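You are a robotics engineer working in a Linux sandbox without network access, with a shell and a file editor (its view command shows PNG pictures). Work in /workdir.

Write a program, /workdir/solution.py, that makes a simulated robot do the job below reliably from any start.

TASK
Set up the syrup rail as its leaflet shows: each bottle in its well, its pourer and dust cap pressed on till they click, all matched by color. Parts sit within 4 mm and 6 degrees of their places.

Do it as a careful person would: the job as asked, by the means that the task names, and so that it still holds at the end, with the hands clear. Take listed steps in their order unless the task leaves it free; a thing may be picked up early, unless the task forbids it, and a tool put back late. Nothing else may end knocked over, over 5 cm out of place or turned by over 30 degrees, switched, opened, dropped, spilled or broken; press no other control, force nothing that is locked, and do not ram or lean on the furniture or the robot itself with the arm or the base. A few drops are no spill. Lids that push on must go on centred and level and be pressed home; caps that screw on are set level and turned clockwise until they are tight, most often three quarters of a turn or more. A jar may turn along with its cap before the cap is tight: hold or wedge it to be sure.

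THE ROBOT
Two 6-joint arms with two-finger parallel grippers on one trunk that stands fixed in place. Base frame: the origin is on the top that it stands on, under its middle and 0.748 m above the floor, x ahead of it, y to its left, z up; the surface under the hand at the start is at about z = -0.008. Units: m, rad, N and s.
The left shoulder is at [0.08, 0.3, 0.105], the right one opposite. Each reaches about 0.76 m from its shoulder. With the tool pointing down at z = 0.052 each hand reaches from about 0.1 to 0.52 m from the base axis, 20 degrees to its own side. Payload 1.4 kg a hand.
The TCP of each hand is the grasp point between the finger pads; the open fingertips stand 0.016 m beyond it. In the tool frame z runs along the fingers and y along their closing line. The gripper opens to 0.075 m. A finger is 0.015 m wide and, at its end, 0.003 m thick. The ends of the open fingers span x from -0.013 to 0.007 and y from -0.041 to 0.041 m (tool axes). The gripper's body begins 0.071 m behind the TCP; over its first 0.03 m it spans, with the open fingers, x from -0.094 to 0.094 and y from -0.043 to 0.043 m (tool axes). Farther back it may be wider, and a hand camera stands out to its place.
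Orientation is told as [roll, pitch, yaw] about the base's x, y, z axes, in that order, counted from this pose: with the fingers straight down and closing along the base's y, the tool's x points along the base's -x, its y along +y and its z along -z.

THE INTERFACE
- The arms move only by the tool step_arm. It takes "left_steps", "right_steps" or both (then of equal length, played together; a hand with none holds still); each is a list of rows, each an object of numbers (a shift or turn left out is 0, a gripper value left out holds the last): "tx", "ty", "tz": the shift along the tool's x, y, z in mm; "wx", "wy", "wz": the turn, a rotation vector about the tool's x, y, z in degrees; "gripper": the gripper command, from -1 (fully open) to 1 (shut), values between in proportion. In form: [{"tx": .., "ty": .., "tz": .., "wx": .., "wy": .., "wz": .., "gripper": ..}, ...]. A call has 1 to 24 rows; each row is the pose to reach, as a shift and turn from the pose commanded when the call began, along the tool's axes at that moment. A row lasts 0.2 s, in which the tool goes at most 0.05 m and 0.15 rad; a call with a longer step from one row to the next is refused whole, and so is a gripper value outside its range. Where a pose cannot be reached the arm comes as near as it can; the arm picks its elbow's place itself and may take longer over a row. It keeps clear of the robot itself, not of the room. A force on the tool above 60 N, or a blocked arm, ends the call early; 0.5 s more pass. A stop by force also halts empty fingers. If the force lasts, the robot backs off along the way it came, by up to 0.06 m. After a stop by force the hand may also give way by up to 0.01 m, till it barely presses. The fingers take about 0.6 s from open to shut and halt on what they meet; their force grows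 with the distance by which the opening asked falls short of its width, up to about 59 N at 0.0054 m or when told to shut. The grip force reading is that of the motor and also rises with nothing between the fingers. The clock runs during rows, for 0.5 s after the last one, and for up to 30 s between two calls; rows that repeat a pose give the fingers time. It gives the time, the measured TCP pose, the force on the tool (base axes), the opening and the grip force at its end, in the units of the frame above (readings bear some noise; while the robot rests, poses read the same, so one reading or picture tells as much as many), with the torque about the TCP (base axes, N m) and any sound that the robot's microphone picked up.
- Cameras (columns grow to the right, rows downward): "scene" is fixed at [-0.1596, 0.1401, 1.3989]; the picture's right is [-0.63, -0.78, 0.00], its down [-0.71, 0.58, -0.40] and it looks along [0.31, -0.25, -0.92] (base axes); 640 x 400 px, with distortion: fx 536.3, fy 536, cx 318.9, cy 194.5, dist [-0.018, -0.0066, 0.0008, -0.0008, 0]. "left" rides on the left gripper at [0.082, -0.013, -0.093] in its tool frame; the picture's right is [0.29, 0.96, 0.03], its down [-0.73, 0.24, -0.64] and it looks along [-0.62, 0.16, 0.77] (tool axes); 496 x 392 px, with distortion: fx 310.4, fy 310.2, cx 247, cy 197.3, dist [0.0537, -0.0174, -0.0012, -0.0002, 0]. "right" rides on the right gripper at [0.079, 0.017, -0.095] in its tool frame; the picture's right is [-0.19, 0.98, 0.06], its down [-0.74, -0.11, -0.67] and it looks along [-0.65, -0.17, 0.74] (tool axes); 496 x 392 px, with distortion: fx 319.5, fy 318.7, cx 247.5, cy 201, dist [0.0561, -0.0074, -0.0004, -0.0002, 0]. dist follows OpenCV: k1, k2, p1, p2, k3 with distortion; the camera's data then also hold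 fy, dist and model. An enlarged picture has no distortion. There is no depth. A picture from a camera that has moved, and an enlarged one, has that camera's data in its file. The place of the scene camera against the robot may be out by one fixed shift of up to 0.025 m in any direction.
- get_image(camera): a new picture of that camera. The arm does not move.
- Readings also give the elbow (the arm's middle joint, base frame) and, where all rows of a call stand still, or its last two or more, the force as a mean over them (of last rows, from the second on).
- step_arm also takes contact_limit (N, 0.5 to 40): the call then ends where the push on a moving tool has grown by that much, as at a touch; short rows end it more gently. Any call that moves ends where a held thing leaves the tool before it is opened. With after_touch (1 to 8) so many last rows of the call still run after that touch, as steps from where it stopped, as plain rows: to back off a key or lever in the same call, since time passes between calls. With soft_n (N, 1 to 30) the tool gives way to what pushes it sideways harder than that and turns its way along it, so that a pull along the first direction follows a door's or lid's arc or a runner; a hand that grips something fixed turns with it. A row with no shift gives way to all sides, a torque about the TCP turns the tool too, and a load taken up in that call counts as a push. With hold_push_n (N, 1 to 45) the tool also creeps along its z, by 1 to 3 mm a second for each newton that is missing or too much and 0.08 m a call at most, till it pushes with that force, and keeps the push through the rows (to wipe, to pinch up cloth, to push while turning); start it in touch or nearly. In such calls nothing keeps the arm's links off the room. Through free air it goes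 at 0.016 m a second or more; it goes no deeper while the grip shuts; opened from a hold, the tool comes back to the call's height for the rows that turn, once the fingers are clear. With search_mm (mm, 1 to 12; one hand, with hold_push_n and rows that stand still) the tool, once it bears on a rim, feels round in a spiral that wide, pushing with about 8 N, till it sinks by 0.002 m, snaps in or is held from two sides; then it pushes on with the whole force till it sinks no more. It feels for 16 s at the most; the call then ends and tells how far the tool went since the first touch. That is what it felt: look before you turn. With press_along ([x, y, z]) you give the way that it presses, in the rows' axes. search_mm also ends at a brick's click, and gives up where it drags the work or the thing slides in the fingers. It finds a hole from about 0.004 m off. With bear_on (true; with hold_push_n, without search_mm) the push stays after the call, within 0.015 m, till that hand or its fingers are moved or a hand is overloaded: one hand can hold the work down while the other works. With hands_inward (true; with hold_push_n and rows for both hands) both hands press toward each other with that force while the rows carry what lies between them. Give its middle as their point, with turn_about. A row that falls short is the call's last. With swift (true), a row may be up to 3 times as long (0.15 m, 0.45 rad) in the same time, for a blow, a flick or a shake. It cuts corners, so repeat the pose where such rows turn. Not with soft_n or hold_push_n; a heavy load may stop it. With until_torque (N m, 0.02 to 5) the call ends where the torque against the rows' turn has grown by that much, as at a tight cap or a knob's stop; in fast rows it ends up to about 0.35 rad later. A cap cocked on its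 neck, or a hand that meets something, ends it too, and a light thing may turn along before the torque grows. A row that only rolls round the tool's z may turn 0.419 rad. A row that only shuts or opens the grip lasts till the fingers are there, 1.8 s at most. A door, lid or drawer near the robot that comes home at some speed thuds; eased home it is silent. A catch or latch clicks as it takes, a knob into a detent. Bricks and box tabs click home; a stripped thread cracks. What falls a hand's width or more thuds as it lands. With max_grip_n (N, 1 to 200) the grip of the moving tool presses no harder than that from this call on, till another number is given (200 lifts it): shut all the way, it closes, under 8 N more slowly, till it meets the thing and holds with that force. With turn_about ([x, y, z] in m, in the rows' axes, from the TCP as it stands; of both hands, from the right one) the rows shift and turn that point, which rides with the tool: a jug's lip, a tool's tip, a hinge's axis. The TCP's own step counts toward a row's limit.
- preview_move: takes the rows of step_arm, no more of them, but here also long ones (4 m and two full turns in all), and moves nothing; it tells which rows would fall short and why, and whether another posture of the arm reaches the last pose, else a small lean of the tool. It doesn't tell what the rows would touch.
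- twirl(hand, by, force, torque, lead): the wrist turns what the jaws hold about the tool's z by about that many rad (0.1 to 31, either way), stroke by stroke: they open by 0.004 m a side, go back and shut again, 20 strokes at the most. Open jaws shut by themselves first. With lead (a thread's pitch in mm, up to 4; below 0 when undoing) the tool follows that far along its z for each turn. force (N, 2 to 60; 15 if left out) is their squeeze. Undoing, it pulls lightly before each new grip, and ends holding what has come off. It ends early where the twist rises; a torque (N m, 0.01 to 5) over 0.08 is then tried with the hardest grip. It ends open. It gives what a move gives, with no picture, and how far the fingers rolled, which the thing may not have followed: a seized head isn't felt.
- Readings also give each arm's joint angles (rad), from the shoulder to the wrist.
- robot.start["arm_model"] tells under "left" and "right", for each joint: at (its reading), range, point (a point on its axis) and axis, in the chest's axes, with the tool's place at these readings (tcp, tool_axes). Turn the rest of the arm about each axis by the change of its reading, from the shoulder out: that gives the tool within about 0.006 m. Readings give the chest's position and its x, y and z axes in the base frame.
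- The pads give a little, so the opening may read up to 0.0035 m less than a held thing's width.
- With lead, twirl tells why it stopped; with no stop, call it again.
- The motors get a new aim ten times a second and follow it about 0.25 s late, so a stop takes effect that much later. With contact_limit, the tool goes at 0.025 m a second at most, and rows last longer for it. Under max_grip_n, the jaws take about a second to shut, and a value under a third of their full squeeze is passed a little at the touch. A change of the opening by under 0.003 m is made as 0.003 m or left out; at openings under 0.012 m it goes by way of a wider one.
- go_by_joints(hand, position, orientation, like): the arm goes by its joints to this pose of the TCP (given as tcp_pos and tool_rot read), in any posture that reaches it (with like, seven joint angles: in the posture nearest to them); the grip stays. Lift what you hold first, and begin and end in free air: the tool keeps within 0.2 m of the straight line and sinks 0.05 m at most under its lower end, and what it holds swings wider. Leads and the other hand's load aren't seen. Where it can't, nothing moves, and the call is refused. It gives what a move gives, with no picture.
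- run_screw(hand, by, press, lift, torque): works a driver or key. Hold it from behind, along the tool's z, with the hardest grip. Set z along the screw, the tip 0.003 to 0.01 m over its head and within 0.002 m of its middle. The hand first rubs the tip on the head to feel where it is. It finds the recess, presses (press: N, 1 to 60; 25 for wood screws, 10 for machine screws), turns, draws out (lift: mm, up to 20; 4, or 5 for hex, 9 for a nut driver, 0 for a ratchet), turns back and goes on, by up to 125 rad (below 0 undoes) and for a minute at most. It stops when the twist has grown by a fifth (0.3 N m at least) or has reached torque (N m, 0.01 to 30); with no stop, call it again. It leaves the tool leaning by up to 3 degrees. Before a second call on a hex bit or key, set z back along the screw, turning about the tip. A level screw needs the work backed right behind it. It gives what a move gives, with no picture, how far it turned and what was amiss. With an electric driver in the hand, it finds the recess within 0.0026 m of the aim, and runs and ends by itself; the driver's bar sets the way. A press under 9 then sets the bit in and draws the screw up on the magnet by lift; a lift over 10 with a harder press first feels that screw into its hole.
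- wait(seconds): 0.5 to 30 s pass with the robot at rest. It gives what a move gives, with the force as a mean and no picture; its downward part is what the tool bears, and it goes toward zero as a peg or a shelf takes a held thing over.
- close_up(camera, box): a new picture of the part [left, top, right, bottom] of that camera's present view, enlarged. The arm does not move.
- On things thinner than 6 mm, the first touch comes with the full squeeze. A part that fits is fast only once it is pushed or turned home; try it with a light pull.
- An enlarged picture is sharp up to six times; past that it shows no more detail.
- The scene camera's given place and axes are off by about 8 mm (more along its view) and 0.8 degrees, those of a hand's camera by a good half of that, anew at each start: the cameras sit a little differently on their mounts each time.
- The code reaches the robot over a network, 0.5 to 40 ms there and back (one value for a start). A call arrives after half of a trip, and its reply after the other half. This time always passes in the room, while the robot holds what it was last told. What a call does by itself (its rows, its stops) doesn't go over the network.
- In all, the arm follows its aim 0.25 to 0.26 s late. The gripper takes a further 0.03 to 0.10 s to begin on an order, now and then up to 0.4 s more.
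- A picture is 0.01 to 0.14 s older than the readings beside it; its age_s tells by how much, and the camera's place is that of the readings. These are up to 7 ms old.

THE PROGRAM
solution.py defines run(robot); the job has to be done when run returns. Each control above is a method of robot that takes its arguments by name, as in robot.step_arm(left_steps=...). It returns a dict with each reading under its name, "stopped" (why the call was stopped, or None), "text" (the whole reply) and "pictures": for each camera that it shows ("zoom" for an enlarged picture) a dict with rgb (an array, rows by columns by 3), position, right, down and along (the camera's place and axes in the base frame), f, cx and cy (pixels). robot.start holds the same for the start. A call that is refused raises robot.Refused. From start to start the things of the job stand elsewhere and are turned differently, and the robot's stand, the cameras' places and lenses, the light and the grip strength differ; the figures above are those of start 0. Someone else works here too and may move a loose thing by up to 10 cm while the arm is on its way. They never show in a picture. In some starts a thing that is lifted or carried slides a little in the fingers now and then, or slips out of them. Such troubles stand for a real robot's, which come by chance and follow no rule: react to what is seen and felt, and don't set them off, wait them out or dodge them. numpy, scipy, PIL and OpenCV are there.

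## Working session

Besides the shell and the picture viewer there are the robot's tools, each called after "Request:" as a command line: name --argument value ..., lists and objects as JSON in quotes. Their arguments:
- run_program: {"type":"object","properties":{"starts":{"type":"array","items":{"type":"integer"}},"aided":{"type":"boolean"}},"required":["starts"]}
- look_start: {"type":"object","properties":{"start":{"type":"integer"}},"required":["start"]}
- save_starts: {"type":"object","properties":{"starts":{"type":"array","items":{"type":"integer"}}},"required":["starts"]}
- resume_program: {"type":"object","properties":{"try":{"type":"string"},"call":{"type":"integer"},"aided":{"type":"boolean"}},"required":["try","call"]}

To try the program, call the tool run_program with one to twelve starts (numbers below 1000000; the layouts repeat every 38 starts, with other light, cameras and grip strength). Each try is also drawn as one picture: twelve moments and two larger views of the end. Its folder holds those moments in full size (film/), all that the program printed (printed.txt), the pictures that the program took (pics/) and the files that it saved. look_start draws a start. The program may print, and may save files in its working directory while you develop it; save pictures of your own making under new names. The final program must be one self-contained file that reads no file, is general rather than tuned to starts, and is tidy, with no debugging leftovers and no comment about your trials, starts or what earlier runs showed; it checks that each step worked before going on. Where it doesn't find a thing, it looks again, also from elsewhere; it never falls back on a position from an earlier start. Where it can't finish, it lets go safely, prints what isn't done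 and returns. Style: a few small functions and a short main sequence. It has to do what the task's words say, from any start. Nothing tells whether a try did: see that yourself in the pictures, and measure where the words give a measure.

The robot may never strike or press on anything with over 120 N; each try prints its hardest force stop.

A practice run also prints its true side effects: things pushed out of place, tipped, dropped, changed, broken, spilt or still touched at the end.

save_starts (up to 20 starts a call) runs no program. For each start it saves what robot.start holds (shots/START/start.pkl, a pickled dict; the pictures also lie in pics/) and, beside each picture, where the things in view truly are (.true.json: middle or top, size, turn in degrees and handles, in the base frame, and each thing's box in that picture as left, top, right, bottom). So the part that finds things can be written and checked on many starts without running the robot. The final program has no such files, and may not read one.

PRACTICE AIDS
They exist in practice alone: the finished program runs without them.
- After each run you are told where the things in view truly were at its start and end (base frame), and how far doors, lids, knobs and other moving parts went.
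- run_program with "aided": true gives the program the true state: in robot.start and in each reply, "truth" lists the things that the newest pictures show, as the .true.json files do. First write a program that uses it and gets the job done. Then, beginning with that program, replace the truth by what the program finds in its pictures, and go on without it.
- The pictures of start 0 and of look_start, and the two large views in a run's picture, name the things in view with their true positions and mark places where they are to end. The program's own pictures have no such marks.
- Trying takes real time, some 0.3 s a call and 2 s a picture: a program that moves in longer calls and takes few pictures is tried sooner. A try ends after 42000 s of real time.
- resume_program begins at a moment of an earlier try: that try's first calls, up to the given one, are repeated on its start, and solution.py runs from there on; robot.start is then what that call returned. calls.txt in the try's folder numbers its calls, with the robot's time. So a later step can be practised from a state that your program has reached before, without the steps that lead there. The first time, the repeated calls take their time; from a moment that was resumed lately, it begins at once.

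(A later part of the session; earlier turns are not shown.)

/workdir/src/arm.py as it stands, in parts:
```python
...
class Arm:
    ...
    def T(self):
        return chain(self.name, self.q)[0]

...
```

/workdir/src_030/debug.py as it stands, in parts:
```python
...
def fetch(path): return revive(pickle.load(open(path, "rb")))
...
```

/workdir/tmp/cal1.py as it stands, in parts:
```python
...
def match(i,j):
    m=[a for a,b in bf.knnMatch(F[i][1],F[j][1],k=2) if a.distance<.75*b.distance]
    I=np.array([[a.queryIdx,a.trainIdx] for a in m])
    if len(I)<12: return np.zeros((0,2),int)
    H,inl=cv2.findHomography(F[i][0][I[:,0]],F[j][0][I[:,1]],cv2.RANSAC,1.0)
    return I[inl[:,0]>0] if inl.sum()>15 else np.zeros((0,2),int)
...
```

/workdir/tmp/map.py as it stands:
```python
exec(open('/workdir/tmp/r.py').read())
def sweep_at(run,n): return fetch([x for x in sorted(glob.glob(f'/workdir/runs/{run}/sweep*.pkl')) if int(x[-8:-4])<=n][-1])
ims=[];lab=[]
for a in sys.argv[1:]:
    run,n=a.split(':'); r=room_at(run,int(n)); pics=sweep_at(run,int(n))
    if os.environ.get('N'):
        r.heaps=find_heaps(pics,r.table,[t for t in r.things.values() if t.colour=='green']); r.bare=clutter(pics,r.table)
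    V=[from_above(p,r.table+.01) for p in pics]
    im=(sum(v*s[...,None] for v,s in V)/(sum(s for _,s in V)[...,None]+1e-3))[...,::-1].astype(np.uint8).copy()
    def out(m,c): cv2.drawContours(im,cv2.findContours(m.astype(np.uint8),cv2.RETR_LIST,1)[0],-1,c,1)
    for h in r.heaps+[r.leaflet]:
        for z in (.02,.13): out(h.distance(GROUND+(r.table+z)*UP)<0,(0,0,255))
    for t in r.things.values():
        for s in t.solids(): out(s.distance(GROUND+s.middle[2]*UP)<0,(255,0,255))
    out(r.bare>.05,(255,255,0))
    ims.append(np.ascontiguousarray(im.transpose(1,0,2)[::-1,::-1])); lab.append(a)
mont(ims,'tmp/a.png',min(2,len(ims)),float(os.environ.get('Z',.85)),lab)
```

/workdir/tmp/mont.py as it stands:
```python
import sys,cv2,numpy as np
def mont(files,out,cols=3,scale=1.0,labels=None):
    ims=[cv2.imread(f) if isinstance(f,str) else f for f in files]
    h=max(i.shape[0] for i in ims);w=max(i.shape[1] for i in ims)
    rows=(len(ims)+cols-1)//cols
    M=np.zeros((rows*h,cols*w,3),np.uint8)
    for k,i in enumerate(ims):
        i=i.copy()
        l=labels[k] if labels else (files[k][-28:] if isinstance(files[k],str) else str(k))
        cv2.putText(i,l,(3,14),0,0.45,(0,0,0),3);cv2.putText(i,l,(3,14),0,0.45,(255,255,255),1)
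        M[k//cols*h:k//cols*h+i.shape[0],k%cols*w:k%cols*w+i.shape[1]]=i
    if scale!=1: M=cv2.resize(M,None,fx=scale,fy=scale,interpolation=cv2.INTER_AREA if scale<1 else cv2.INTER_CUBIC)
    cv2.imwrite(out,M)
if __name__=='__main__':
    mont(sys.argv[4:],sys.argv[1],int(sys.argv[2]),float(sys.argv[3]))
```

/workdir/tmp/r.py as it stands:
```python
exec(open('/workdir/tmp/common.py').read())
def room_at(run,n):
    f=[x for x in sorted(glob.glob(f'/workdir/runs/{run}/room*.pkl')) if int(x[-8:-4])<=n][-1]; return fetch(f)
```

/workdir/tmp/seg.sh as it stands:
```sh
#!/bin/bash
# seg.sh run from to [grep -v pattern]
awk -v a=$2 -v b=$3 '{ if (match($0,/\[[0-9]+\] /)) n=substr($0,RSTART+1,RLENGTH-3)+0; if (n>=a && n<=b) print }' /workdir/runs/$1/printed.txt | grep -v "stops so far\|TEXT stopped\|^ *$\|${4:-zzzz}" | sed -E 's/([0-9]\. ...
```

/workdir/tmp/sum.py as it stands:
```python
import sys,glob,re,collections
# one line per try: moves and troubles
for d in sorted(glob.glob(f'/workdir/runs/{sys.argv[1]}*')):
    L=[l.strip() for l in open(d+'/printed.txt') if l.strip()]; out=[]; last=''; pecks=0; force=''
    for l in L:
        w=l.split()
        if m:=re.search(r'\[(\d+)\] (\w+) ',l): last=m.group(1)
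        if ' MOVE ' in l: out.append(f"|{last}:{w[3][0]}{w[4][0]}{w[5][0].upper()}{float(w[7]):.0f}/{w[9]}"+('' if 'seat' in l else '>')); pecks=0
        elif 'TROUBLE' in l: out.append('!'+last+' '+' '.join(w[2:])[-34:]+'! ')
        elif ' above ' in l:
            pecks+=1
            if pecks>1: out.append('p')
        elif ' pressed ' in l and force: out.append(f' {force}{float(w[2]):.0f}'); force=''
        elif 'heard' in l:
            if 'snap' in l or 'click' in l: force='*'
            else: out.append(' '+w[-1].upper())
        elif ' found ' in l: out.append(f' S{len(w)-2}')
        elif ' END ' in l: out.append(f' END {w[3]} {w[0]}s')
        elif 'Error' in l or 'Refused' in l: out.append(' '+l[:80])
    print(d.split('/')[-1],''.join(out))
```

Request:
run_program --starts '[25,27,28,29,31,33,34,35,36,37]' --aided true

```text
start 25: the program ran to its end; ended at 1675 s after 1284 calls; force stops 0; side effects: none; picture: runs/031_start25/film.png
truly, at the start (base frame, m): syrup rail middle [0.333, 0.062, 0.019], turned -30.0 degrees; mint bottle middle [0.389, 0.32, 0.074], turned -88.0 degrees; grenadine bottle middle [0.235, 0.459, 0.074], turned -17.0 degrees; honey bottle middle [0.238, 0.367, 0.074], turned 45.0 degrees; green pourer middle [0.409, -0.229, 0.019], turned 13.0 degrees; green dust cap middle [0.247, -0.205, 0.004], turned 125.0 degrees; red pourer middle [0.511, -0.172, 0.011], turned 146.0 degrees; red dust cap middle [0.337, -0.341, 0.012], turned 58.0 degrees; yellow pourer middle [0.429, -0.177, 0.04], turned 180.0 degrees; yellow dust cap middle [0.267, -0.089, 0.004], turned -77.0 degrees; blue pourer middle [0.451, -0.294, 0.04], turned 10.0 degrees; blue dust cap middle [0.293, -0.274, 0.012],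 turned 92.0 degrees; pourer board middle [0.384, -0.216, 0.011], turned -79.0 degrees; syrup bottle board middle [0.336, 0.37, 0.004], turned -88.0 degrees; syrup rail leaflet middle [0.591, 0.127, 0.125], turned -85.0 degrees; green t-shirt middle [0.575, -0.563, 0.037], its own corners (two of the hem, then the upper outer ends) [[0.436, -0.53, -0.002], [0.574, -0.545, -0.003], [0.495, -0.646, -0.001], [0.499, -0.49, -0.003]], the middle of its top edge [0.715, -0.56, 0.005], 13% lying open
truly, at the end (base frame, m): syrup rail middle [0.333, 0.062, 0.019], turned -30.0 degrees; mint bottle middle [0.24, 0.115, 0.078], turned -119.0 degrees; grenadine bottle middle [0.302, 0.08, 0.078], turned -55.0 degrees; honey bottle middle [0.364, 0.044, 0.078], turned 63.0 degrees; curacao bottle middle [0.427, 0.009, 0.078], turned -5.0 degrees; green pourer middle [0.24, 0.115, 0.163], turned -52.0 degrees; green dust cap middle [0.24, 0.115, 0.187], turned -129.0 degrees; red pourer middle [0.302, 0.08, 0.163], turned -52.0 degrees; red dust cap middle [0.302, 0.08, 0.187], turned -112.0 degrees; yellow pourer middle [0.364, 0.044, 0.163], turned -136.0 degrees; yellow dust cap middle [0.364, 0.044, 0.187], turned 98.0 degrees; blue pourer middle [0.427, 0.009, 0.163], turned 45.0 degrees; blue dust cap middle [0.427, 0.009, 0.187], turned 71.0 degrees; syrup bottle board middle [0.335, 0.369, 0.004], turned -88.0 degrees; folded green t-shirt middle [0.222, -0.608, 0.024]; folded green t-shirt middle [0.219, -0.599, 0.006]

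start 27: the program ran to its end; ended at 1893 s after 1425 calls; force stops 0; side effects: none; picture: runs/031_start27/film.png
truly, at the start (base frame, m): syrup rail middle [0.309, -0.092, 0.013], turned 105.0 degrees; mint bottle middle [0.447, 0.108, 0.065], turned 57.0 degrees; grenadine bottle middle [0.353, 0.284, 0.065], turned -112.0 degrees; honey bottle middle [0.319, 0.183, 0.065], turned 70.0 degrees; curacao bottle middle [0.49, 0.341, 0.012], turned 154.0 degrees; green pourer middle [0.371, -0.481, 0.012], turned 146.0 degrees; green dust cap middle [0.185, -0.37, -0.002], turned 162.0 degrees; red pourer middle [0.344, -0.275, 0.007], turned 68.0 degrees; red dust cap middle [0.216, -0.482, 0.006], turned 81.0 degrees; yellow pourer middle [0.314, -0.527, 0.012], turned -116.0 degrees; yellow dust cap middle [0.205, -0.26, -0.002], turned -37.0 degrees; blue pourer middle [0.311, -0.381, 0.012], turned -8.0 degrees; blue dust cap middle [0.17, -0.4, -0.002], turned 154.0 degrees; syrup bottle board middle [0.415, 0.169, -0.001], turned -107.0 degrees; pourer board middle [0.302, -0.408, 0.005], turned -98.0 degrees; folded green t-shirt middle [0.015, -0.654, 0.019]
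truly, at the end (base frame, m): syrup rail middle [0.309, -0.092, 0.013], turned 105.0 degrees; mint bottle middle [0.337, -0.192, 0.068], turned -26.0 degrees; grenadine bottle middle [0.319, -0.126, 0.068], turned 145.0 degrees; honey bottle middle [0.301, -0.06, 0.068], turned -31.0 degrees; curacao bottle middle [0.283, 0.008, 0.068], turned 83.0 degrees; green pourer middle [0.337, -0.192, 0.149], turned -109.0 degrees; green dust cap middle [0.337, -0.192, 0.172], turned 104.0 degrees; red pourer middle [0.319, -0.126, 0.149], turned -154.0 degrees; red dust cap middle [0.319, -0.126, 0.172], turned 28.0 degrees; yellow pourer middle [0.301, -0.06, 0.149], turned 167.0 degrees; yellow dust cap middle [0.301, -0.06, 0.172], turned -149.0 degrees; blue pourer middle [0.283, 0.008, 0.149], turned -160.0 degrees; blue dust cap middle [0.283, 0.008, 0.172], turned -148.0 degrees; pourer board middle [0.301, -0.409, 0.005], turned -98.0 degrees; syrup bottle board middle [0.415, 0.169, -0.001], turned -107.0 degrees; syrup rail leaflet middle [0.583, -0.191, 0.119], turned -99.0 degrees

start 28: the program ran to its end; ended at 1784 s after 1381 calls; force stops 0; side effects: none; picture: runs/031_start28/film.png
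truly, at the start (base frame, m): syrup rail middle [0.266, -0.122, 0.018], turned -14.0 degrees; mint bottle middle [0.222, 0.15, 0.07], turned 89.0 degrees; grenadine bottle middle [0.193, 0.245, 0.07], turned 51.0 degrees; honey bottle middle [0.283, 0.219, 0.07], turned 37.0 degrees; curacao bottle middle [0.363, 0.328, 0.063], turned 19.0 degrees; green pourer middle [0.372, -0.406, 0.018], turned -128.0 degrees; green dust cap middle [0.252, -0.33, 0.011], turned -91.0 degrees; red pourer middle [0.381, -0.277, 0.018], turned -135.0 degrees; red dust cap middle [0.261, -0.445, 0.011], turned -15.0 degrees; yellow pourer middle [0.41, -0.512, 0.009], turned 8.0 degrees; yellow dust cap middle [0.257, -0.295, 0.011], turned 41.0 degrees; blue pourer middle [0.604, -0.298, 0.01], turned -152.0 degrees; blue dust cap middle [0.269, -0.398, 0.011], turned 62.0 degrees; pourer board middle [0.345, -0.384, 0.01], turned -93.0 degrees; syrup bottle board middle [0.255, 0.212, 0.004], turned -73.0 degrees; syrup rail leaflet middle [0.532, 0.035, 0.126], turned -86.0 degrees
truly, at the end (base frame, m): syrup rail middle [0.266, -0.122, 0.018], turned -14.0 degrees; mint bottle middle [0.165, -0.097, 0.074], turned -28.0 degrees; grenadine bottle middle [0.232, -0.113, 0.074], turned 81.0 degrees; honey bottle middle [0.299, -0.13, 0.074], turned 39.0 degrees; curacao bottle middle [0.367, -0.147, 0.074], turned -61.0 degrees; green pourer middle [0.165, -0.097, 0.156], turned 145.0 degrees; green dust cap middle [0.165, -0.097, 0.179], turned 108.0 degrees; red pourer middle [0.232, -0.113, 0.156], turned -113.0 degrees; red dust cap middle [0.232, -0.113, 0.179], turned -103.0 degrees; yellow pourer middle [0.299, -0.13, 0.156], turned -105.0 degrees; yellow dust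 cap middle [0.299, -0.13, 0.179], turned -136.0 degrees; blue pourer middle [0.367, -0.147, 0.156], turned -148.0 degrees; blue dust cap middle [0.367, -0.147, 0.179], turned -142.0 degrees; pourer board middle [0.345, -0.384, 0.01], turned -93.0 degrees; syrup bottle board middle [0.255, 0.211, 0.004], turned -73.0 degrees; folded green t-shirt middle [0.199, -0.784, 0.024]

start 29: the program ran to its end; ended at 1508 s after 1137 calls; force stops 0; side effects: none; picture: runs/031_start29/film.png
truly, at the start (base frame, m): syrup rail middle [0.352, -0.009, 0.018], turned -85.0 degrees; mint bottle middle [0.411, 0.215, 0.074], turned 82.0 degrees; grenadine bottle middle [0.223, 0.158, 0.074], turned -139.0 degrees; honey bottle middle [0.227, 0.313, 0.074], turned -66.0 degrees; curacao bottle middle [0.51, 0.338, 0.018], turned 107.0 degrees; green pourer middle [0.389, -0.38, 0.017], turned -109.0 degrees; green dust cap middle [0.34, -0.327, 0.01], turned 140.0 degrees; red pourer middle [0.397, -0.231, 0.039], turned 28.0 degrees; red dust cap middle [0.298, -0.458, 0.01], turned -15.0 degrees; yellow pourer middle [0.436, -0.429, 0.018], turned -180.0 degrees; yellow dust cap middle [0.309, -0.26, 0.01], turned 101.0 degrees; blue pourer middle [0.436, -0.266, 0.018], turned 60.0 degrees; blue dust cap middle [0.319, -0.405, 0.01], turned -57.0 degrees; pourer board middle [0.356, -0.328, 0.009], turned -83.0 degrees; syrup bottle board middle [0.292, 0.276, 0.003], turned -75.0 degrees; syrup rail leaflet middle [0.59, 0.005, 0.119], turned -82.0 degrees
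truly, at the end (base frame, m): syrup rail middle [0.351, -0.009, 0.018], turned -85.0 degrees; mint bottle middle [0.343, 0.102, 0.079], turned 11.0 degrees; grenadine bottle middle [0.349, 0.029, 0.079], turned 172.0 degrees; honey bottle middle [0.355, -0.046, 0.079], turned -173.0 degrees; curacao bottle middle [0.361, -0.119, 0.079], turned 20.0 degrees; green pourer middle [0.343, 0.102, 0.166], turned -162.0 degrees; green dust cap middle [0.343, 0.102, 0.191], turned -163.0 degrees; red pourer middle [0.349, 0.029, 0.166], turned 76.0 degrees; red dust cap middle [0.349, 0.029, 0.191], turned -142.0 degrees; yellow pourer middle [0.355, -0.046, 0.166], turned -135.0 degrees; yellow dust cap middle [0.355, -0.046, 0.191], turned -172.0 degrees; blue pourer middle [0.361, -0.119, 0.166], turned 171.0 degrees; blue dust cap middle [0.361, -0.119, 0.191], turned -147.0 degrees; pourer board middle [0.356, -0.327, 0.009], turned -83.0 degrees; syrup bottle board middle [0.292, 0.276, 0.003], turned -75.0 degrees; folded green t-shirt middle [0.22, -0.696, 0.023]

start 31: the program ran to its end; ended at 1707 s after 1264 calls; force stops 0; side effects: none; picture: runs/031_start31/film.png
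truly, at the start (base frame, m): syrup rail middle [0.296, -0.14, 0.018], turned -124.0 degrees; mint bottle middle [0.331, 0.174, 0.069], turned -29.0 degrees; grenadine bottle middle [0.156, 0.135, 0.017], turned -132.0 degrees; honey bottle middle [0.094, 0.061, 0.017], turned 115.0 degrees; green pourer middle [0.48, -0.37, 0.01], turned 73.0 degrees; green dust cap middle [0.31, -0.394, 0.011], turned -57.0 degrees; red pourer middle [0.444, -0.279, 0.01], turned 83.0 degrees; red dust cap middle [0.38, -0.488, 0.019], turned -65.0 degrees; yellow pourer middle [0.48, -0.448, 0.017], turned -117.0 degrees; yellow dust cap middle [0.237, -0.397, 0.003], turned -145.0 degrees; blue pourer middle [0.371, -0.368, 0.017], turned 150.0 degrees; pourer board middle [0.373, -0.415, 0.01], turned -61.0 degrees; syrup bottle board middle [0.272, 0.208, 0.004], turned -75.0 degrees; syrup rail leaflet middle [0.575, -0.083, 0.122], turned -79.0 degrees
truly, at the end (base frame, m): syrup rail middle [0.296, -0.14, 0.018], turned -124.0 degrees; mint bottle middle [0.353, -0.056, 0.073], turned -27.0 degrees; grenadine bottle middle [0.315, -0.111, 0.073], turned -84.0 degrees; honey bottle middle [0.277, -0.168, 0.073], turned -173.0 degrees; curacao bottle middle [0.239, -0.225, 0.073], turned 84.0 degrees; green pourer middle [0.353, -0.056, 0.152], turned -167.0 degrees; green dust cap middle [0.353, -0.056, 0.175], turned 46.0 degrees; red pourer middle [0.315, -0.111, 0.152], turned -171.0 degrees; red dust cap middle [0.315, -0.111, 0.175], turned 40.0 degrees; yellow pourer middle [0.277, -0.168, 0.152], turned -167.0 degrees; yellow dust cap middle [0.277, -0.168, 0.175], turned 104.0 degrees; blue pourer middle [0.239, -0.225, 0.152], turned 72.0 degrees; blue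 dust cap middle [0.239, -0.225, 0.175], turned -147.0 degrees; pourer board middle [0.376, -0.418, 0.01], turned -61.0 degrees; syrup bottle board middle [0.272, 0.208, 0.004], turned -75.0 degrees; folded green t-shirt middle [0.257, -0.771, 0.024]

start 33: the program ran to its end; ended at 1468 s after 1164 calls; force stops 0; side effects: none; picture: runs/031_start33/film.png
truly, at the start (base frame, m): syrup rail middle [0.37, -0.034, 0.019], turned -74.0 degrees; mint bottle middle [0.368, 0.188, 0.07], turned -170.0 degrees; honey bottle middle [0.132, 0.122, 0.019], turned -89.0 degrees; curacao bottle middle [0.362, 0.284, 0.07], turned -104.0 degrees; green pourer middle [0.421, -0.404, 0.019], turned -46.0 degrees; green dust cap middle [0.285, -0.376, 0.012], turned -52.0 degrees; red pourer middle [0.371, -0.239, 0.011], turned -132.0 degrees; red dust cap middle [0.272, -0.469, 0.021], turned 36.0 degrees; yellow pourer middle [0.426, -0.457, 0.019], turned 32.0 degrees; yellow dust cap middle [0.216, -0.338, 0.012], turned 37.0 degrees; blue pourer middle [0.391, -0.323, 0.019], turned 150.0 degrees; blue dust cap middle [0.283, -0.433, 0.012], turned -11.0 degrees; syrup bottle board middle [0.317, 0.233, 0.005], turned -87.0 degrees; pourer board middle [0.318, -0.374, 0.011], turned -80.0 degrees; syrup rail leaflet middle [0.568, -0.041, 0.12], turned -88.0 degrees; green t-shirt middle [0.52, -0.704, 0.039], its own corners (two of the hem, then the upper outer ends) [[0.383, -0.665, -0.001], [0.52, -0.686, -0.001], [0.437, -0.784, 0.0], [0.448, -0.628, -0.001]], the middle of its top edge [0.66, -0.709, 0.007], 13% lying open
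truly, at the end (base frame, m): syrup rail middle [0.37, -0.034, 0.019], turned -74.0 degrees; mint bottle middle [0.342, 0.063, 0.074], turned 142.0 degrees; grenadine bottle middle [0.361, -0.001, 0.074], turned 158.0 degrees; honey bottle middle [0.38, -0.066, 0.074], turned 158.0 degrees; curacao bottle middle [0.399, -0.131, 0.074], turned -83.0 degrees; green pourer middle [0.342, 0.063, 0.153], turned -101.0 degrees; green dust cap middle [0.342, 0.063, 0.176], turned -130.0 degrees; red pourer middle [0.361, -0.001, 0.153], turned 173.0 degrees; red dust cap middle [0.361, -0.001, 0.176], turned 80.0 degrees; yellow pourer middle [0.38, -0.066, 0.153], turned -178.0 degrees; yellow dust cap middle [0.38, -0.066, 0.176], turned -140.0 degrees; blue pourer middle [0.399, -0.131, 0.153], turned -78.0 degrees; blue dust cap middle [0.399, -0.131, 0.176], turned -134.0 degrees; pourer board middle [0.319, -0.374, 0.011], turned -80.0 degrees; syrup bottle board middle [0.317, 0.23, 0.005], turned -87.0 degrees; folded green t-shirt middle [0.138, -0.731, 0.026]

start 34: the program ran to its end; ended at 1295 s after 1029 calls; force stops 0; side effects: none; picture: runs/031_start34/film.png
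truly, at the start (base frame, m): syrup rail middle [0.321, -0.188, 0.017], turned -98.0 degrees; mint bottle middle [0.324, 0.21, 0.074], turned 125.0 degrees; grenadine bottle middle [0.42, 0.024, 0.074], turned -21.0 degrees; honey bottle middle [0.315, 0.048, 0.074], turned 128.0 degrees; curacao bottle middle [0.438, 0.282, 0.017], turned 160.0 degrees; green pourer middle [0.375, -0.523, 0.008], turned -42.0 degrees; green dust cap middle [0.178, -0.405, 0.009], turned -123.0 degrees; red pourer middle [0.375, -0.374, 0.017], turned -144.0 degrees; red dust cap middle [0.136, -0.517, 0.006], turned 137.0 degrees; yellow pourer middle [0.352, -0.703, 0.008], turned 109.0 degrees; yellow dust cap middle [0.204, -0.372, 0.01], turned -161.0 degrees; blue pourer middle [0.385, -0.453, 0.017], turned 27.0 degrees; blue dust cap middle [0.25, -0.467, 0.009], turned 171.0 degrees; pourer board middle [0.267, -0.476, 0.008], turned -104.0 degrees; syrup bottle board middle [0.379, 0.089, 0.002], turned -103.0 degrees; folded green t-shirt middle [0.01, -0.744, 0.021]
truly, at the end (base frame, m): syrup rail middle [0.321, -0.188, 0.017], turned -98.0 degrees; mint bottle middle [0.337, -0.076, 0.079], turned 107.0 degrees; grenadine bottle middle [0.327, -0.15, 0.079], turned -33.0 degrees; honey bottle middle [0.317, -0.225, 0.079], turned -146.0 degrees; curacao bottle middle [0.307, -0.3, 0.079], turned 114.0 degrees; green pourer middle [0.337, -0.076, 0.167], turned -152.0 degrees; green dust cap middle [0.337, -0.076, 0.193], turned -122.0 degrees; red pourer middle [0.327, -0.15, 0.167], turned -149.0 degrees; red dust cap middle [0.327, -0.15, 0.193], turned -162.0 degrees; yellow pourer middle [0.317, -0.225, 0.167], turned 158.0 degrees; yellow dust cap middle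 [0.317, -0.225, 0.193], turned 179.0 degrees; blue pourer middle [0.307, -0.3, 0.167], turned 135.0 degrees; blue dust cap middle [0.307, -0.3, 0.193], turned 145.0 degrees; pourer board middle [0.267, -0.476, 0.008], turned -104.0 degrees; syrup rail leaflet middle [0.58, -0.264, 0.122], turned -101.0 degrees; syrup bottle board middle [0.379, 0.089, 0.002], turned -103.0 degrees

start 35: the program ran to its end; ended at 1587 s after 1213 calls; force stops 0; side effects: none; picture: runs/031_start35/film.png
truly, at the start (base frame, m): syrup rail middle [0.351, -0.213, 0.015], turned -111.0 degrees; mint bottle middle [0.457, 0.044, 0.071], turned -158.0 degrees; grenadine bottle middle [0.304, 0.046, 0.071], turned -146.0 degrees; honey bottle middle [0.323, 0.205, 0.071], turned -44.0 degrees; curacao bottle middle [0.377, 0.08, 0.071], turned 122.0 degrees; green pourer middle [0.366, -0.566, 0.014], turned 130.0 degrees; green dust cap middle [0.277, -0.503, 0.007], turned 75.0 degrees; red pourer middle [0.419, -0.416, 0.014], turned 138.0 degrees; red dust cap middle [0.244, -0.552, 0.007], turned 120.0 degrees; yellow pourer middle [0.306, -0.567, 0.014], turned 84.0 degrees; yellow dust cap middle [0.259, -0.422, 0.007], turned 176.0 degrees; blue pourer middle [0.325, -0.515, 0.014], turned -126.0 degrees; blue dust cap middle [0.227, -0.499, 0.017], turned -1.0 degrees; pourer board middle [0.295, -0.505, 0.006], turned -109.0 degrees; syrup bottle board middle [0.37, 0.082, 0.0], turned -106.0 degrees; folded green t-shirt middle [0.015, -0.795, 0.0]
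truly, at the end (base frame, m): syrup rail middle [0.351, -0.213, 0.015], turned -111.0 degrees; mint bottle middle [0.391, -0.108, 0.076], turned 116.0 degrees; grenadine bottle middle [0.366, -0.178, 0.076], turned 176.0 degrees; honey bottle middle [0.338, -0.248, 0.076], turned -20.0 degrees; curacao bottle middle [0.312, -0.319, 0.076], turned 179.0 degrees; green pourer middle [0.391, -0.108, 0.163], turned -138.0 degrees; green dust cap middle [0.391, -0.108, 0.188], turned -112.0 degrees; red pourer middle [0.366, -0.178, 0.163], turned 154.0 degrees; red dust cap middle [0.366, -0.178, 0.188], turned 160.0 degrees; yellow pourer middle [0.338, -0.248, 0.163], turned 131.0 degrees; yellow dust cap middle [0.338, -0.248, 0.188], turned -129.0 degrees; blue pourer middle [0.312, -0.319, 0.163], turned -158.0 degrees; blue dust cap middle [0.312, -0.319, 0.188], turned 111.0 degrees; pourer board middle [0.295, -0.505, 0.006], turned -109.0 degrees; syrup rail leaflet middle [0.579, -0.262, 0.12], turned -96.0 degrees; syrup bottle board middle [0.369, 0.081, 0.0], turned -106.0 degrees

start 36: the program ran to its end; ended at 1984 s after 1420 calls; force stops 0; side effects: sy pourer curacao on the floor; picture: runs/031_start36/film.png
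truly, at the start (base frame, m): syrup rail middle [0.288, -0.133, 0.016], turned -95.0 degrees; mint bottle middle [0.324, 0.125, 0.071], turned -89.0 degrees; grenadine bottle middle [0.218, 0.228, 0.071], turned -89.0 degrees; honey bottle middle [0.182, 0.076, 0.071], turned -92.0 degrees; curacao bottle middle [0.478, 0.17, 0.016], turned 86.0 degrees; green pourer middle [0.267, -0.496, 0.036], turned 140.0 degrees; green dust cap middle [0.176, -0.432, 0.008], turned 17.0 degrees; red pourer middle [0.368, -0.364, 0.016], turned -69.0 degrees; red dust cap middle [0.207, -0.534, 0.008], turned 175.0 degrees; yellow pourer middle [0.268, -0.591, 0.015], turned 45.0 degrees; blue pourer middle [0.376, -0.454, 0.007], turned -70.0 degrees; blue dust cap middle [0.048, -0.469, 0.0], turned -166.0 degrees; syrup bottle board middle [0.271, 0.176, 0.001], turned -89.0 degrees; syrup rail leaflet middle [0.532, -0.119, 0.124], turned -90.0 degrees; pourer board middle [0.249, -0.46, 0.007], turned -104.0 degrees
truly, at the end (base frame, m): syrup rail middle [0.288, -0.133, 0.016], turned -95.0 degrees; mint bottle middle [0.299, -0.022, 0.076], turned 151.0 degrees; grenadine bottle middle [0.292, -0.095, 0.076], turned -148.0 degrees; honey bottle middle [0.283, -0.168, 0.076], turned -117.0 degrees; curacao bottle middle [0.278, -0.243, 0.076], turned 58.0 degrees; green pourer middle [0.299, -0.022, 0.162], turned 152.0 degrees; green dust cap middle [0.299, -0.022, 0.186], turned 10.0 degrees; red pourer middle [0.292, -0.095, 0.162], turned -141.0 degrees; red dust cap middle [0.292, -0.095, 0.186], turned 131.0 degrees; yellow pourer middle [0.283, -0.168, 0.162], turned 132.0 degrees; yellow dust cap middle [0.283, -0.168, 0.186], turned -113.0 degrees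; blue dust cap middle [0.048, -0.469, 0.0], turned -166.0 degrees; pourer board middle [0.249, -0.46, 0.007], turned -104.0 degrees; syrup bottle board middle [0.271, 0.176, 0.001], turned -89.0 degrees; syrup rail leaflet middle [0.532, -0.119, 0.124], turned -90.0 degrees

start 37: the program ran to its end; ended at 1991 s after 1515 calls; force stops 0; side effects: none; picture: runs/031_start37/film.png
truly, at the start (base frame, m): syrup rail middle [0.298, -0.263, 0.018], turned -89.0 degrees; mint bottle middle [0.381, -0.011, 0.067], turned 75.0 degrees; grenadine bottle middle [0.187, 0.147, 0.017], turned -105.0 degrees; honey bottle middle [0.23, -0.034, 0.06], turned -82.0 degrees; curacao bottle middle [0.531, -0.001, 0.017], turned 67.0 degrees; green pourer middle [0.237, -0.632, 0.017], turned 178.0 degrees; green dust cap middle [0.124, -0.55, 0.011], turned -150.0 degrees; red pourer middle [0.294, -0.453, 0.009], turned 9.0 degrees; red dust cap middle [0.019, -0.592, 0.003], turned 152.0 degrees; yellow pourer middle [0.176, -0.744, 0.013], turned 115.0 degrees; yellow dust cap middle [0.136, -0.396, 0.003], turned 172.0 degrees; blue pourer middle [0.278, -0.554, 0.017], turned 85.0 degrees; blue dust cap middle [0.141, -0.615, 0.011], turned -66.0 degrees; syrup rail leaflet middle [0.505, -0.285, 0.128], turned -109.0 degrees; syrup bottle board middle [0.353, 0.049, 0.004], turned -109.0 degrees; pourer board middle [0.177, -0.563, 0.01], turned -103.0 degrees
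truly, at the end (base frame, m): syrup rail middle [0.298, -0.263, 0.018], turned -89.0 degrees; mint bottle middle [0.297, -0.164, 0.071], turned 158.0 degrees; grenadine bottle middle [0.297, -0.231, 0.071], turned -44.0 degrees; honey bottle middle [0.3, -0.295, 0.071], turned -62.0 degrees; curacao bottle middle [0.301, -0.363, 0.071], turned -83.0 degrees; green pourer middle [0.297, -0.164, 0.148], turned 37.0 degrees; green dust cap middle [0.297, -0.164, 0.17], turned -66.0 degrees; red pourer middle [0.297, -0.231, 0.148], turned 138.0 degrees; red dust cap middle [0.297, -0.231, 0.17], turned 77.0 degrees; yellow pourer middle [0.3, -0.295, 0.148], turned -111.0 degrees; yellow dust cap middle [0.3, -0.295, 0.17], turned 174.0 degrees; blue pourer middle [0.301, -0.363, 0.148], turned -180.0 degrees; blue dust cap middle [0.301, -0.363, 0.17], turned 125.0 degrees; pourer board middle [0.178, -0.563, 0.01], turned -103.0 degrees; syrup rail leaflet middle [0.505, -0.285, 0.128], turned -109.0 degrees
```

```bash
cd /workdir; cp -r src src_031; python tmp/sum.py 031; grep "Not fin" runs/031*/printed.txt
```

```text
031_start25  S12|186:gbL0/50|246:rbL1/15p|316:ybL1/15p|387:bbL5/90>|426:bbR2/70|484:gpR3/-85>!492 green pourer is not under the hand! |508:rpR2/-80>|546:rpR0/60 *21|612:ypR1/40|671:ypL1/20 *41|713:bpR1/40 *25|787:gpR1/65|845:gpL1/20 *33|886:gcR2/70 *22|961:rcR9/-90>|999:rcR2/65 *25|1073:ycL4/70 *21|1149:bcR10/100>|1190:bcL2/60|1257:bcL6/35 *33 END 12 1675s
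031_start27  S11 S12|267:gbL0/35|326:rbL0/35|385:ybL0/35|441:bbL2/75|498:gpR3/70 *23|562:rpR4/-90>!578 the right arm fell short! |617:ypR4/90>|654:ypR1/70|710:ypR1/15 *33|753:bpR2/65|810:bpL1/15 *29|850:rpL0/55 *25|917:gcR5/65!937 p does not sit well in the fingers! |986:rcR4/60|1051:rcR1/20 *41|1095:ycR7/73|1161:ycR1/25 *45|1206:bcR4/60 THUD|1274:bcR1/20 *41|1329:gcL5/90|1396:gcR1/20 *45 END 12 1893s
031_start28  S12|269:gbR0/35|329:rbR1/45p|397:ybR1/45|455:bbL1/50|510:gpR3/120>|547:gpL1/65|602:gpL1/20 *29|644:rpR3/110>|682:rpR0/55|735:rpR1/25 *33|774:ypR3/-85>|812:ypR1/60 *21|874:bpR4/105>|918:bpL0/55|973:bpR1/20 *41|1014:gcR6/90>|1055:gcL2/60 *23|1130:rcR5/65|1189:rcR2/20 *29|1229:ycR4/65|1287:ycR2/20 *21|1325:bcR4/75 *23 END 12 1784s
031_start29  S12|187:gbL0/55|247:rbR0/55p|317:ybL1/20|375:bbL4/100>|412:bbR2/80|473:gpR3/-90>|509:gpR1/70 *9|569:rpR1/40 *9|631:ypR3/-95>|668:ypR1/65 *9|727:bpR4/-90>|764:bpL1/70 *13|827:gcR3/70 *21|905:rcR12/79|971:rcL2/20 *21|1008:ycR3/70 *17|1077:bcR6/75 *17 END 12 1508s
031_start31  S12|188:gbL0/35|245:rbR2/60|305:ybL3/120>|347:ybL2/70|404:bbR0/45|459:gpR3/75 *13|518:rpR1/70 *17|580:ypR4/100>|621:ypL2/65 *13|683:bpR3/-90>|723:bpL1/70 *9|793:gcR2/55p|868:gcR1/20 *37|910:rcR0/40 *41|987:ycR10/-90>|1029:ycL2/65|1090:ycR1/25 *33|1129:bcR6/-95>|1171:bcL2/70|1235:bcR2/20 *45 END 12 1707s
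031_start33  S12|192:gbL0/35|251:rbR0/45|310:ybL3/-65|365:bbR1/60|425:gpR2/70|483:gpL1/25 *41|531:rpR3/120>|570:rpL1/65|625:rpL1/20 *41|670:ypR4/90|727:ypR2/20 *37|768:bpR3/70|824:bpR1/20 *37|864:gcR3/65 *17|935:rcR0/45 *17|1005:ycR5/-90>|1041:ycR2/55 *17|1112:bcR3/65 *13 END 12 1468s
031_start34  S12|189:gbR0/55|253:rbR0/-30|314:ybR0/-30|375:bbL4/90|433:gpR4/70 *4|494:rpR5/-90>|533:rpR2/65 *4|593:ypR4/65 *4|655:bpR4/70 *4|714:gcR7/-105>|758:gcR2/65 *13|828:rcR4/80 *13|901:ycR3/65 *13|971:bcR4/70 *12 END 12 1295s
031_start35  S12|189:gbR0/-30!199 green bottle is not under the hand! |218:rbR0/55|273:ybR0/55|334:bbR0/-30|396:gbL0/55|452:gpR3/90>|487:gpR0/55 *4|548:rpR3/75 *9|615:ypR3/120>|654:ypR0/55 *4|713:bpR6/-90>|751:bpR0/55 *4|811:gcR4/-90>|849:gcR1/55 *21|926:rcR2/70 *21|1000:ycR5/-100>!1007 e yellow cap is not under the hand! |1023:bcR0/35 *29|1104:ycR9/-95>|1146:ycR1/55 *34 END 12 1587s
031_start36  S12|186:gbR0/50|247:rbR0/50|304:ybR0/50|365:bbR24/125>|409:bbR1/60|467:gpR1/40 *13|533:rpR3/80 *13|595:ypR4/90>|632:ypR0/50 *9|693:bpR4/-80>|742:bpR0/55!749  blue pourer is not under the hand! |773:bpR2/65!780  blue pourer is not under the hand! |804:bpR4/70!811  blue pourer is not under the hand! |836:bpR4/105>!842  blue pourer is not under the hand! |870:bpR4/90>!878  blue pourer is not under the hand! |901:bpR4/95>!909  blue pourer is not under the hand! |936:bpR5/120>!943  blue pourer is not under the hand! !963 the blue pourer cannot be reached! |978:gcR2/65!986 he green cap is not under the hand! |1002:rcR6/-90>|1040:rcL2/70 THUD|1101:rcR2/20 *41|1142:ycR8/75>|1182:ycR2/65|1241:ycR2/20 *41|1283:gcR10/90>|1327:gcR2/65|1390:gcR2/20 *41 END 10 1984s
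031_start37  S12|202:gbR0/35|262:rbL3/-60>!271 the left arm fell short! |291:ybR0/35|349:bbR6/140>!364 e does not sit well in the fingers! |392:rbL5/-65>|431:rbR1/20|494:bbL2/-50>|534:bbR0/35p|603:gpR4/95>|641:gpL0/55!667 r does not sit well in the fingers! |692:rpR3/70|745:rpR1/25 *41|787:ypR2/65 *21|854:bpR4/70|905:bpR1/20 *21|954:gpL0/60!967 anded pose is now the measured one!  S5|1058:gpR4/95>|1097:gpL1/65 *21|1160:gcR5/70 *13|1234:rcR6/-95>|1275:rcR3/65|1338:rcR1/20 *25|1385:ycR2/60 *17|1456:bcR4/70 *17 END 12 1991s
runs/031_start36/printed.txt:Not finished: the blue pourer is not home.
runs/031_start36/printed.txt:Not finished: the blue cap is not home.
```

```bash
cd /workdir && bash tmp/seg.sh 031_start36 685 990 | cut -c1-130
```

```text
 962 [689] inspect blue pourer 0.37 moved [0.3 1.4 6.6] 1.3° err [ 3. -5.2 -2.7]
 962 [693] MOVE blue pourer right cost 4.3 tilt -80 (0.0, 0.0) lying -> [ 0.1 -0.2 0.0]
 979 [700] hover blue pourer 0.45 moved [ 0. -0.3 -0.1] 0.3° err [ 3. -5.6 -2.8]
 981 [702] hover blue pourer 0.44 moved [-0.3 -0.6 0.2] 0.2° err [ 2.7 -6.2 -2.6]
 984 nudge 0.0 3.3 [ 2.5 -5.3 -2.9 -1.4 -0.2 4.1] [-0.5 0.4 1.6 0.92 1.6 0.6] [ -7. -19. -19. -11. -10. -12. 8. 18. 12. 10. 11. 15
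 985 at grip [-0.0 -1.1 0.7]
 986 width 17.7 17.6 57.3
 989 [707] held blue pourer 0.42 moved [ 0.3 -0.6 0.5] 1.2° err [ 2.2 -4.4 -3.8]
 1013 set down -0.0 2.5
 1032 [730] inspect blue pourer 0.33 moved [-4. 24.7 -1.4] 0.8° err [ 7.9 -2.4 -1.7]
 1039 [738] inspect blue pourer 0.36 moved [-4.1 9.3 2.3] 1.6° err [ 7.4 -1.3 -0.2]
 1039 [742] MOVE blue pourer right cost 0.5 tilt 55 (0.05, 0.0) lying -> seat
 1050 [749] hover blue pourer 0.06 moved [-1.9 4.5 -4.3] 1.6° err [11.5 -9.8 -4.5]
 1050 TROUBLE the blue pourer is not under the hand
 1062 [761] inspect blue pourer 0.36 moved [-13.4 28.2 1.3] 0.3° err [ 6. -2.1 1.1]
 1069 [769] inspect blue pourer 0.38 moved [-2.5 8.8 -0.3] 0.7° err [ 7.4 -2. 0.2]
 1069 [773] MOVE blue pourer right cost 1.9 tilt 65 (0.05, 0.0) lying -> seat
 1078 [780] hover blue pourer 0.05 moved [ 0.5 -1.7 -0.4] 0.5° err [ 12.9 -15.7 -0.2]
 1078 TROUBLE the blue pourer is not under the hand
 1090 [792] inspect blue pourer 0.40 moved [-10.4 28.5 0.5] 0.3° err [ 8. -0.5 0.7]
 1096 [800] inspect blue pourer 0.44 moved [-4.1 7.6 -0.2] 0.2° err [ 6.8 -1. 0.3]
 1096 [804] MOVE blue pourer right cost 3.8 tilt 70 (0.05, 0.0) lying -> seat
 1106 [811] hover blue pourer 0.08 moved [ 0.8 -1.5 -0.2] 1.5° err [ 12.6 -15.4 0. ]
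 1106 TROUBLE the blue pourer is not under the hand
 1120 [824] inspect blue pourer 0.37 moved [-12.1 31.9 1. ] 0.2° err [ 7.7 -0. 1.3]
 1128 [832] inspect blue pourer 0.38 moved [-3.4 9.1 0.6] 0.1° err [7.3 0.1 1.4]
 1128 [836] MOVE blue pourer right cost 3.6 tilt 105 (0.05, 0.0) lying -> [ 0.1 -0.2 0.0]
 1142 [842] hover blue pourer 0.04 moved [-1.9 -1.2 0.3] 0.4° err [ 13.5 -20.2 1.7]
 1142 TROUBLE the blue pourer is not under the hand
 1167 [855] inspect blue pourer 0.44 moved [-15. 46. 1.9] 0.2° err [13.3 -3.9 3.3]
 1178 [865] inspect blue pourer 0.43 moved [-2.6 13.9 -2.1] 1.0° err [16.4 -3.8 0.7]
 1192 [870] MOVE blue pourer right cost 4.2 tilt 90 (0.05, 0.0) lying -> [ 0.18 -0.2 0.0]
 1204 [878] hover blue pourer 0.03 moved [ 5.2 2. -2.5] 0.2° err [ 34.6 -35.8 -1.9]
 1204 TROUBLE the blue pourer is not under the hand
 1225 [888] inspect blue pourer 0.40 moved [-32.6 62.7 2.6] 1.1° err [ 7.8 -1.1 3.3]
 1233 [897] inspect blue pourer 0.36 moved [-2.6 10.4 -1.4] 0.9° err [ 9. -0.3 1. ]
 1233 [901] MOVE blue pourer right cost 4.0 tilt 95 (0.05, 0.0) lying -> [ 0.1 -0.2 0.0]
 1251 [909] hover blue pourer 0.04 moved [-2.9 4.4 2.5] 1.5° err [ 16.1 -18.9 3.5]
 1251 TROUBLE the blue pourer is not under the hand
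 1278 [923] inspect blue pourer 0.34 moved [-23. 58.5 4.2] 0.3° err [9.9 0.2 5.1]
 1286 [931] inspect blue pourer 0.28 moved [-5.9 15.5 3.1] 0.4° err [10.1 -0. 5.1]
 1286 not allowed [ 1.52 0.5 1.6 0.4 1.1 -0.2]
 1286 [936] MOVE blue pourer right cost 4.9 tilt 120 (0.0, 0.0) lying -> [ 0.18 -0.2 0.0]
 1316 [943] hover blue pourer 0.04 moved [-2.9 2.4 7.3] 0.3° err [ 22.2 -35.7 12.4]
 1316 TROUBLE the blue pourer is not under the hand
 1345 [955] inspect blue pourer 0.23 moved [-22.7 69.4 0.1] 1.2° err [17.4 -5.6 5.3]
 1351 [963] inspect blue pourer 0.30 moved [-4.6 7.9 -0.5] 1.2° err [17.6 -6.1 2.8]
 1351 TROUBLE the blue pourer cannot be reached
 1365 [974] inspect green cap 0.12 moved [-1.2 1.9 1.2] 4.3° err [37. 52.6 -0.3]
 1365 [978] MOVE green cap right cost 2.1 tilt 65 (0.0, 0.05) lying -> seat
 1376 [986] hover green cap 0.00 moved [0. 0. 0.] 0.0° err [37. 52.6 -0.3]
 1376 TROUBLE the green cap is not under the hand
```

```bash
cd /workdir && Z=1.2 python tmp/map.py 031_start36:693 031_start36:936
```

```text
(no output)
```

View /workdir/tmp/a.png

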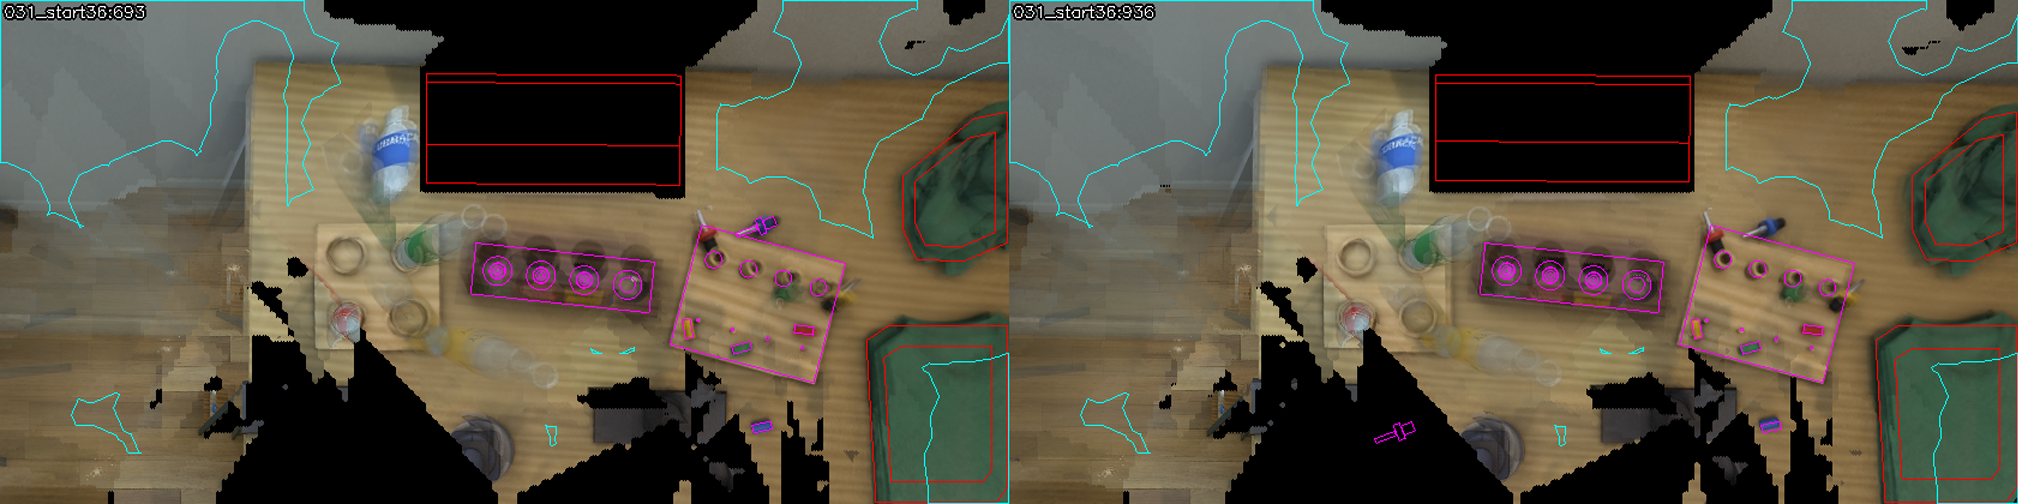

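```bash
cd /workdir && cat tmp/drift.py; cat > tmp/t1.py <<'E'
exec(open('/workdir/tmp/common.py').read())
for f in sorted(glob.glob('runs/031_start36/s0[6-9]*.pkl')):
    d=fetch(f); t=d['truth'].get('blue pourer')
    if d['found'].name=='blue pourer': print(f[-18:], t and (t['centre'], t.get('tilt'), t.get('yaw')), d['found'].T[:3,2])
E
python tmp/t1.py
```

```text
exec(open('/workdir/tmp/r.py').read())
for run in sys.argv[1:]:
  state={}
  for f in sorted(glob.glob(f'runs/{run}/s*.pkl'),key=lambda f:int(__import__('re').findall(r'(\d{4})',f.split('/')[-1])[0])-(30 if 'sweep' in f else 0)):
    if 'held' in f or 'aim' in f or 'rail' in f: continue
    d=fetch(f); P=d if isinstance(d,list) else d['pictures']
    for p in P:
        e=(p.command-p.reading)*1000; bad=(np.abs(e)>[14,40,40,45,30,24]).any()
        h=state.setdefault(p.hand,[]); h.append((bad,f.split('/')[-1],e,p.reading))
  for hand,h in state.items():
    b=np.convolve([x[0] for x in h],np.ones(4),'full')[3:]>=3
    print(run,hand,''.join('x' if x[0] else '.' for x in h))
    for i in range(1,len(h)):
        if b[i] and h[i][0] and not any(x[0] for x in h[max(0,i-5):i]):
            for x in h[i-1:i+1]: print('   ',x[1],x[2].round(),x[3])
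/s0689_inspect.pkl ([0.376, -0.454, 0.007], 90, -70.0) [-0.35  0.94  0.01]
36/s0700_hover.pkl ([0.376, -0.454, 0.007], 90, -70.0) [-0.35  0.94  0.01]
36/s0702_hover.pkl ([0.376, -0.454, 0.007], 90, -70.0) [-0.34  0.94  0.02]
t36/s0707_held.pkl ([0.377, -0.455, 0.046], 90, -8.0) [-0.37  0.93  0.03]
/s0730_inspect.pkl ([0.158, -0.164, 0.007], 90, 22.0) [-0.37  0.93 -0.  ]
/s0738_inspect.pkl ([0.155, -0.156, 0.007], 90, 22.0) [-0.37  0.93  0.02]
36/s0749_hover.pkl ([0.149, -0.143, 0.007], 90, 22.0) [-0.35  0.94  0.02]
/s0761_inspect.pkl ([0.143, -0.127, 0.007], 90, 22.0) [-0.37  0.93  0.02]
/s0769_inspect.pkl ([0.139, -0.118, 0.007], 90, 22.0) [-0.37  0.93  0.01]
36/s0780_hover.pkl ([0.134, -0.106, 0.007], 90, 22.0) [-0.37  0.93  0.01]
/s0792_inspect.pkl ([0.128, -0.091, 0.007], 90, 22.0) [-0.37  0.93  0.01]
/s0800_inspect.pkl ([0.125, -0.083, 0.007], 90, 22.0) [-0.37  0.93  0.02]
36/s0811_hover.pkl ([0.12, -0.07, 0.007], 90, 22.0) [-0.35  0.94  0.01]
/s0824_inspect.pkl ([0.112, -0.052, 0.007], 90, 22.0) [-0.37  0.93  0.01]
/s0832_inspect.pkl ([0.109, -0.043, 0.007], 90, 22.0) [-0.37  0.93  0.02]
36/s0842_hover.pkl ([0.101, -0.024, 0.007], 90, 22.0) [-0.37  0.93  0.02]
/s0855_inspect.pkl ([0.088, 0.007, 0.007], 90, 22.0) [-0.37  0.93  0.02]
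/s0865_inspect.pkl ([0.082, 0.021, 0.007], 90, 22.0) [-0.38  0.93  0.01]
36/s0878_hover.pkl ([0.069, 0.055, 0.007], 90, 22.0) [-0.38  0.93  0.  ]
/s0888_inspect.pkl ([0.058, 0.081, 0.007], 90, 22.0) [-0.37  0.93  0.02]
/s0897_inspect.pkl ([0.054, 0.091, 0.007], 90, 22.0) [-0.37  0.93  0.01]
36/s0909_hover.pkl ([0.044, 0.114, 0.007], 90, 22.0) [-0.36  0.93 -0.01]
/s0923_inspect.pkl ([0.03, 0.149, 0.007], 90, 22.0) [-0.37  0.93  0.01]
/s0931_inspect.pkl ([0.026, 0.159, 0.007], 90, 22.0) [-0.36  0.93  0.01]
36/s0943_hover.pkl ([0.011, 0.197, 0.007], 90, 22.0) [-0.36  0.93  0.  ]
/s0955_inspect.pkl ([-0.004, 0.234, 0.007], 90, 22.0) [-0.38  0.92  0.01]
/s0963_inspect.pkl ([-0.008, 0.242, 0.007], 90, 22.0) [-0.38  0.93 -0.  ]
```

```bash
cd /workdir && cat > tmp/creep.py <<'E'
import re,glob,sys,numpy as np
num=lambda s: np.array([float(x) for x in s.split()])
tot={}
for f in sorted(sum([glob.glob(f'/workdir/runs/{r}_start*/printed.txt') for r in sys.argv[1:]],[])):
    last=None; down=set(); cur=None
    for l in open(f):
        m=re.match(r'\s*(\d+) \[(\d+)\] MOVE (\w+ \w+)',l)
        if m: cur=m[3]
        if 'set down' in l: down.add(cur)
        m=re.match(r'\s*(\d+) \[(\d+)\] (inspect|hover) (\w+ \w+) (\S+) moved \[(.*?)\] \S+(?: err \[(.*?)\])?',l)
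        if not m or not m[7]: continue
        t,mv,er=int(m[1]),num(m[6]),num(m[7])
        if m[3]=='hover' and last and last[0]==m[4] and last[3]=='inspect':
            d=mv-(er-last[2]); k=(m[4].split()[1],m[4] in down); tot.setdefault(k,[0,0])[0]+=1
            if np.linalg.norm(d)>2.5: tot[k][1]+=1; print(f[14:-12],m[2],m[4],'setdown' if m[4] in down else '',d.round(),t-last[1],'s',m[5])
        last=(m[4],t,er,m[3])
print(tot)
E
python tmp/creep.py 022 023 024 025 026 028 030 031
```

```text
028_start0 514 yellow pourer  [  42. -115.    3.] 13 s 0.00
028_start15 559 green pourer  [ 19. -45.   0.] 22 s 0.00
028_start15 686 yellow pourer  [ 1. -5. -0.] 15 s 0.51
028_start15 814 green pourer  [  3. -19.   3.] 21 s 0.11
028_start6 1063 blue cap  [-30.  81.   1.] 10 s 0.00
030_start17 1003 red cap  [65. 13.  0.] 15 s 0.00
030_start22 533 red pourer  [-29.   8.   4.] 10 s 0.02
031_start25 492 green pourer  [-26.  74.  -0.] 13 s 0.00
031_start36 749 blue pourer setdown [-6. 13.  0.] 11 s 0.06
031_start36 780 blue pourer setdown [-5. 12.  0.] 9 s 0.05
031_start36 811 blue pourer setdown [-5. 13.  0.] 10 s 0.08
031_start36 842 blue pourer setdown [-8. 19. -0.] 14 s 0.04
031_start36 878 blue pourer setdown [-13.  34.   0.] 26 s 0.03
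031_start36 909 blue pourer setdown [-10.  23.   0.] 18 s 0.04
031_start36 943 blue pourer setdown [-15.  38.  -0.] 30 s 0.04
{('bottle', False): [191, 0], ('bottle', True): [28, 0], ('pourer', False): [187, 6], ('pourer', True): [107, 7], ('cap', False): [171, 2], ('cap', True): [76, 0]}
```

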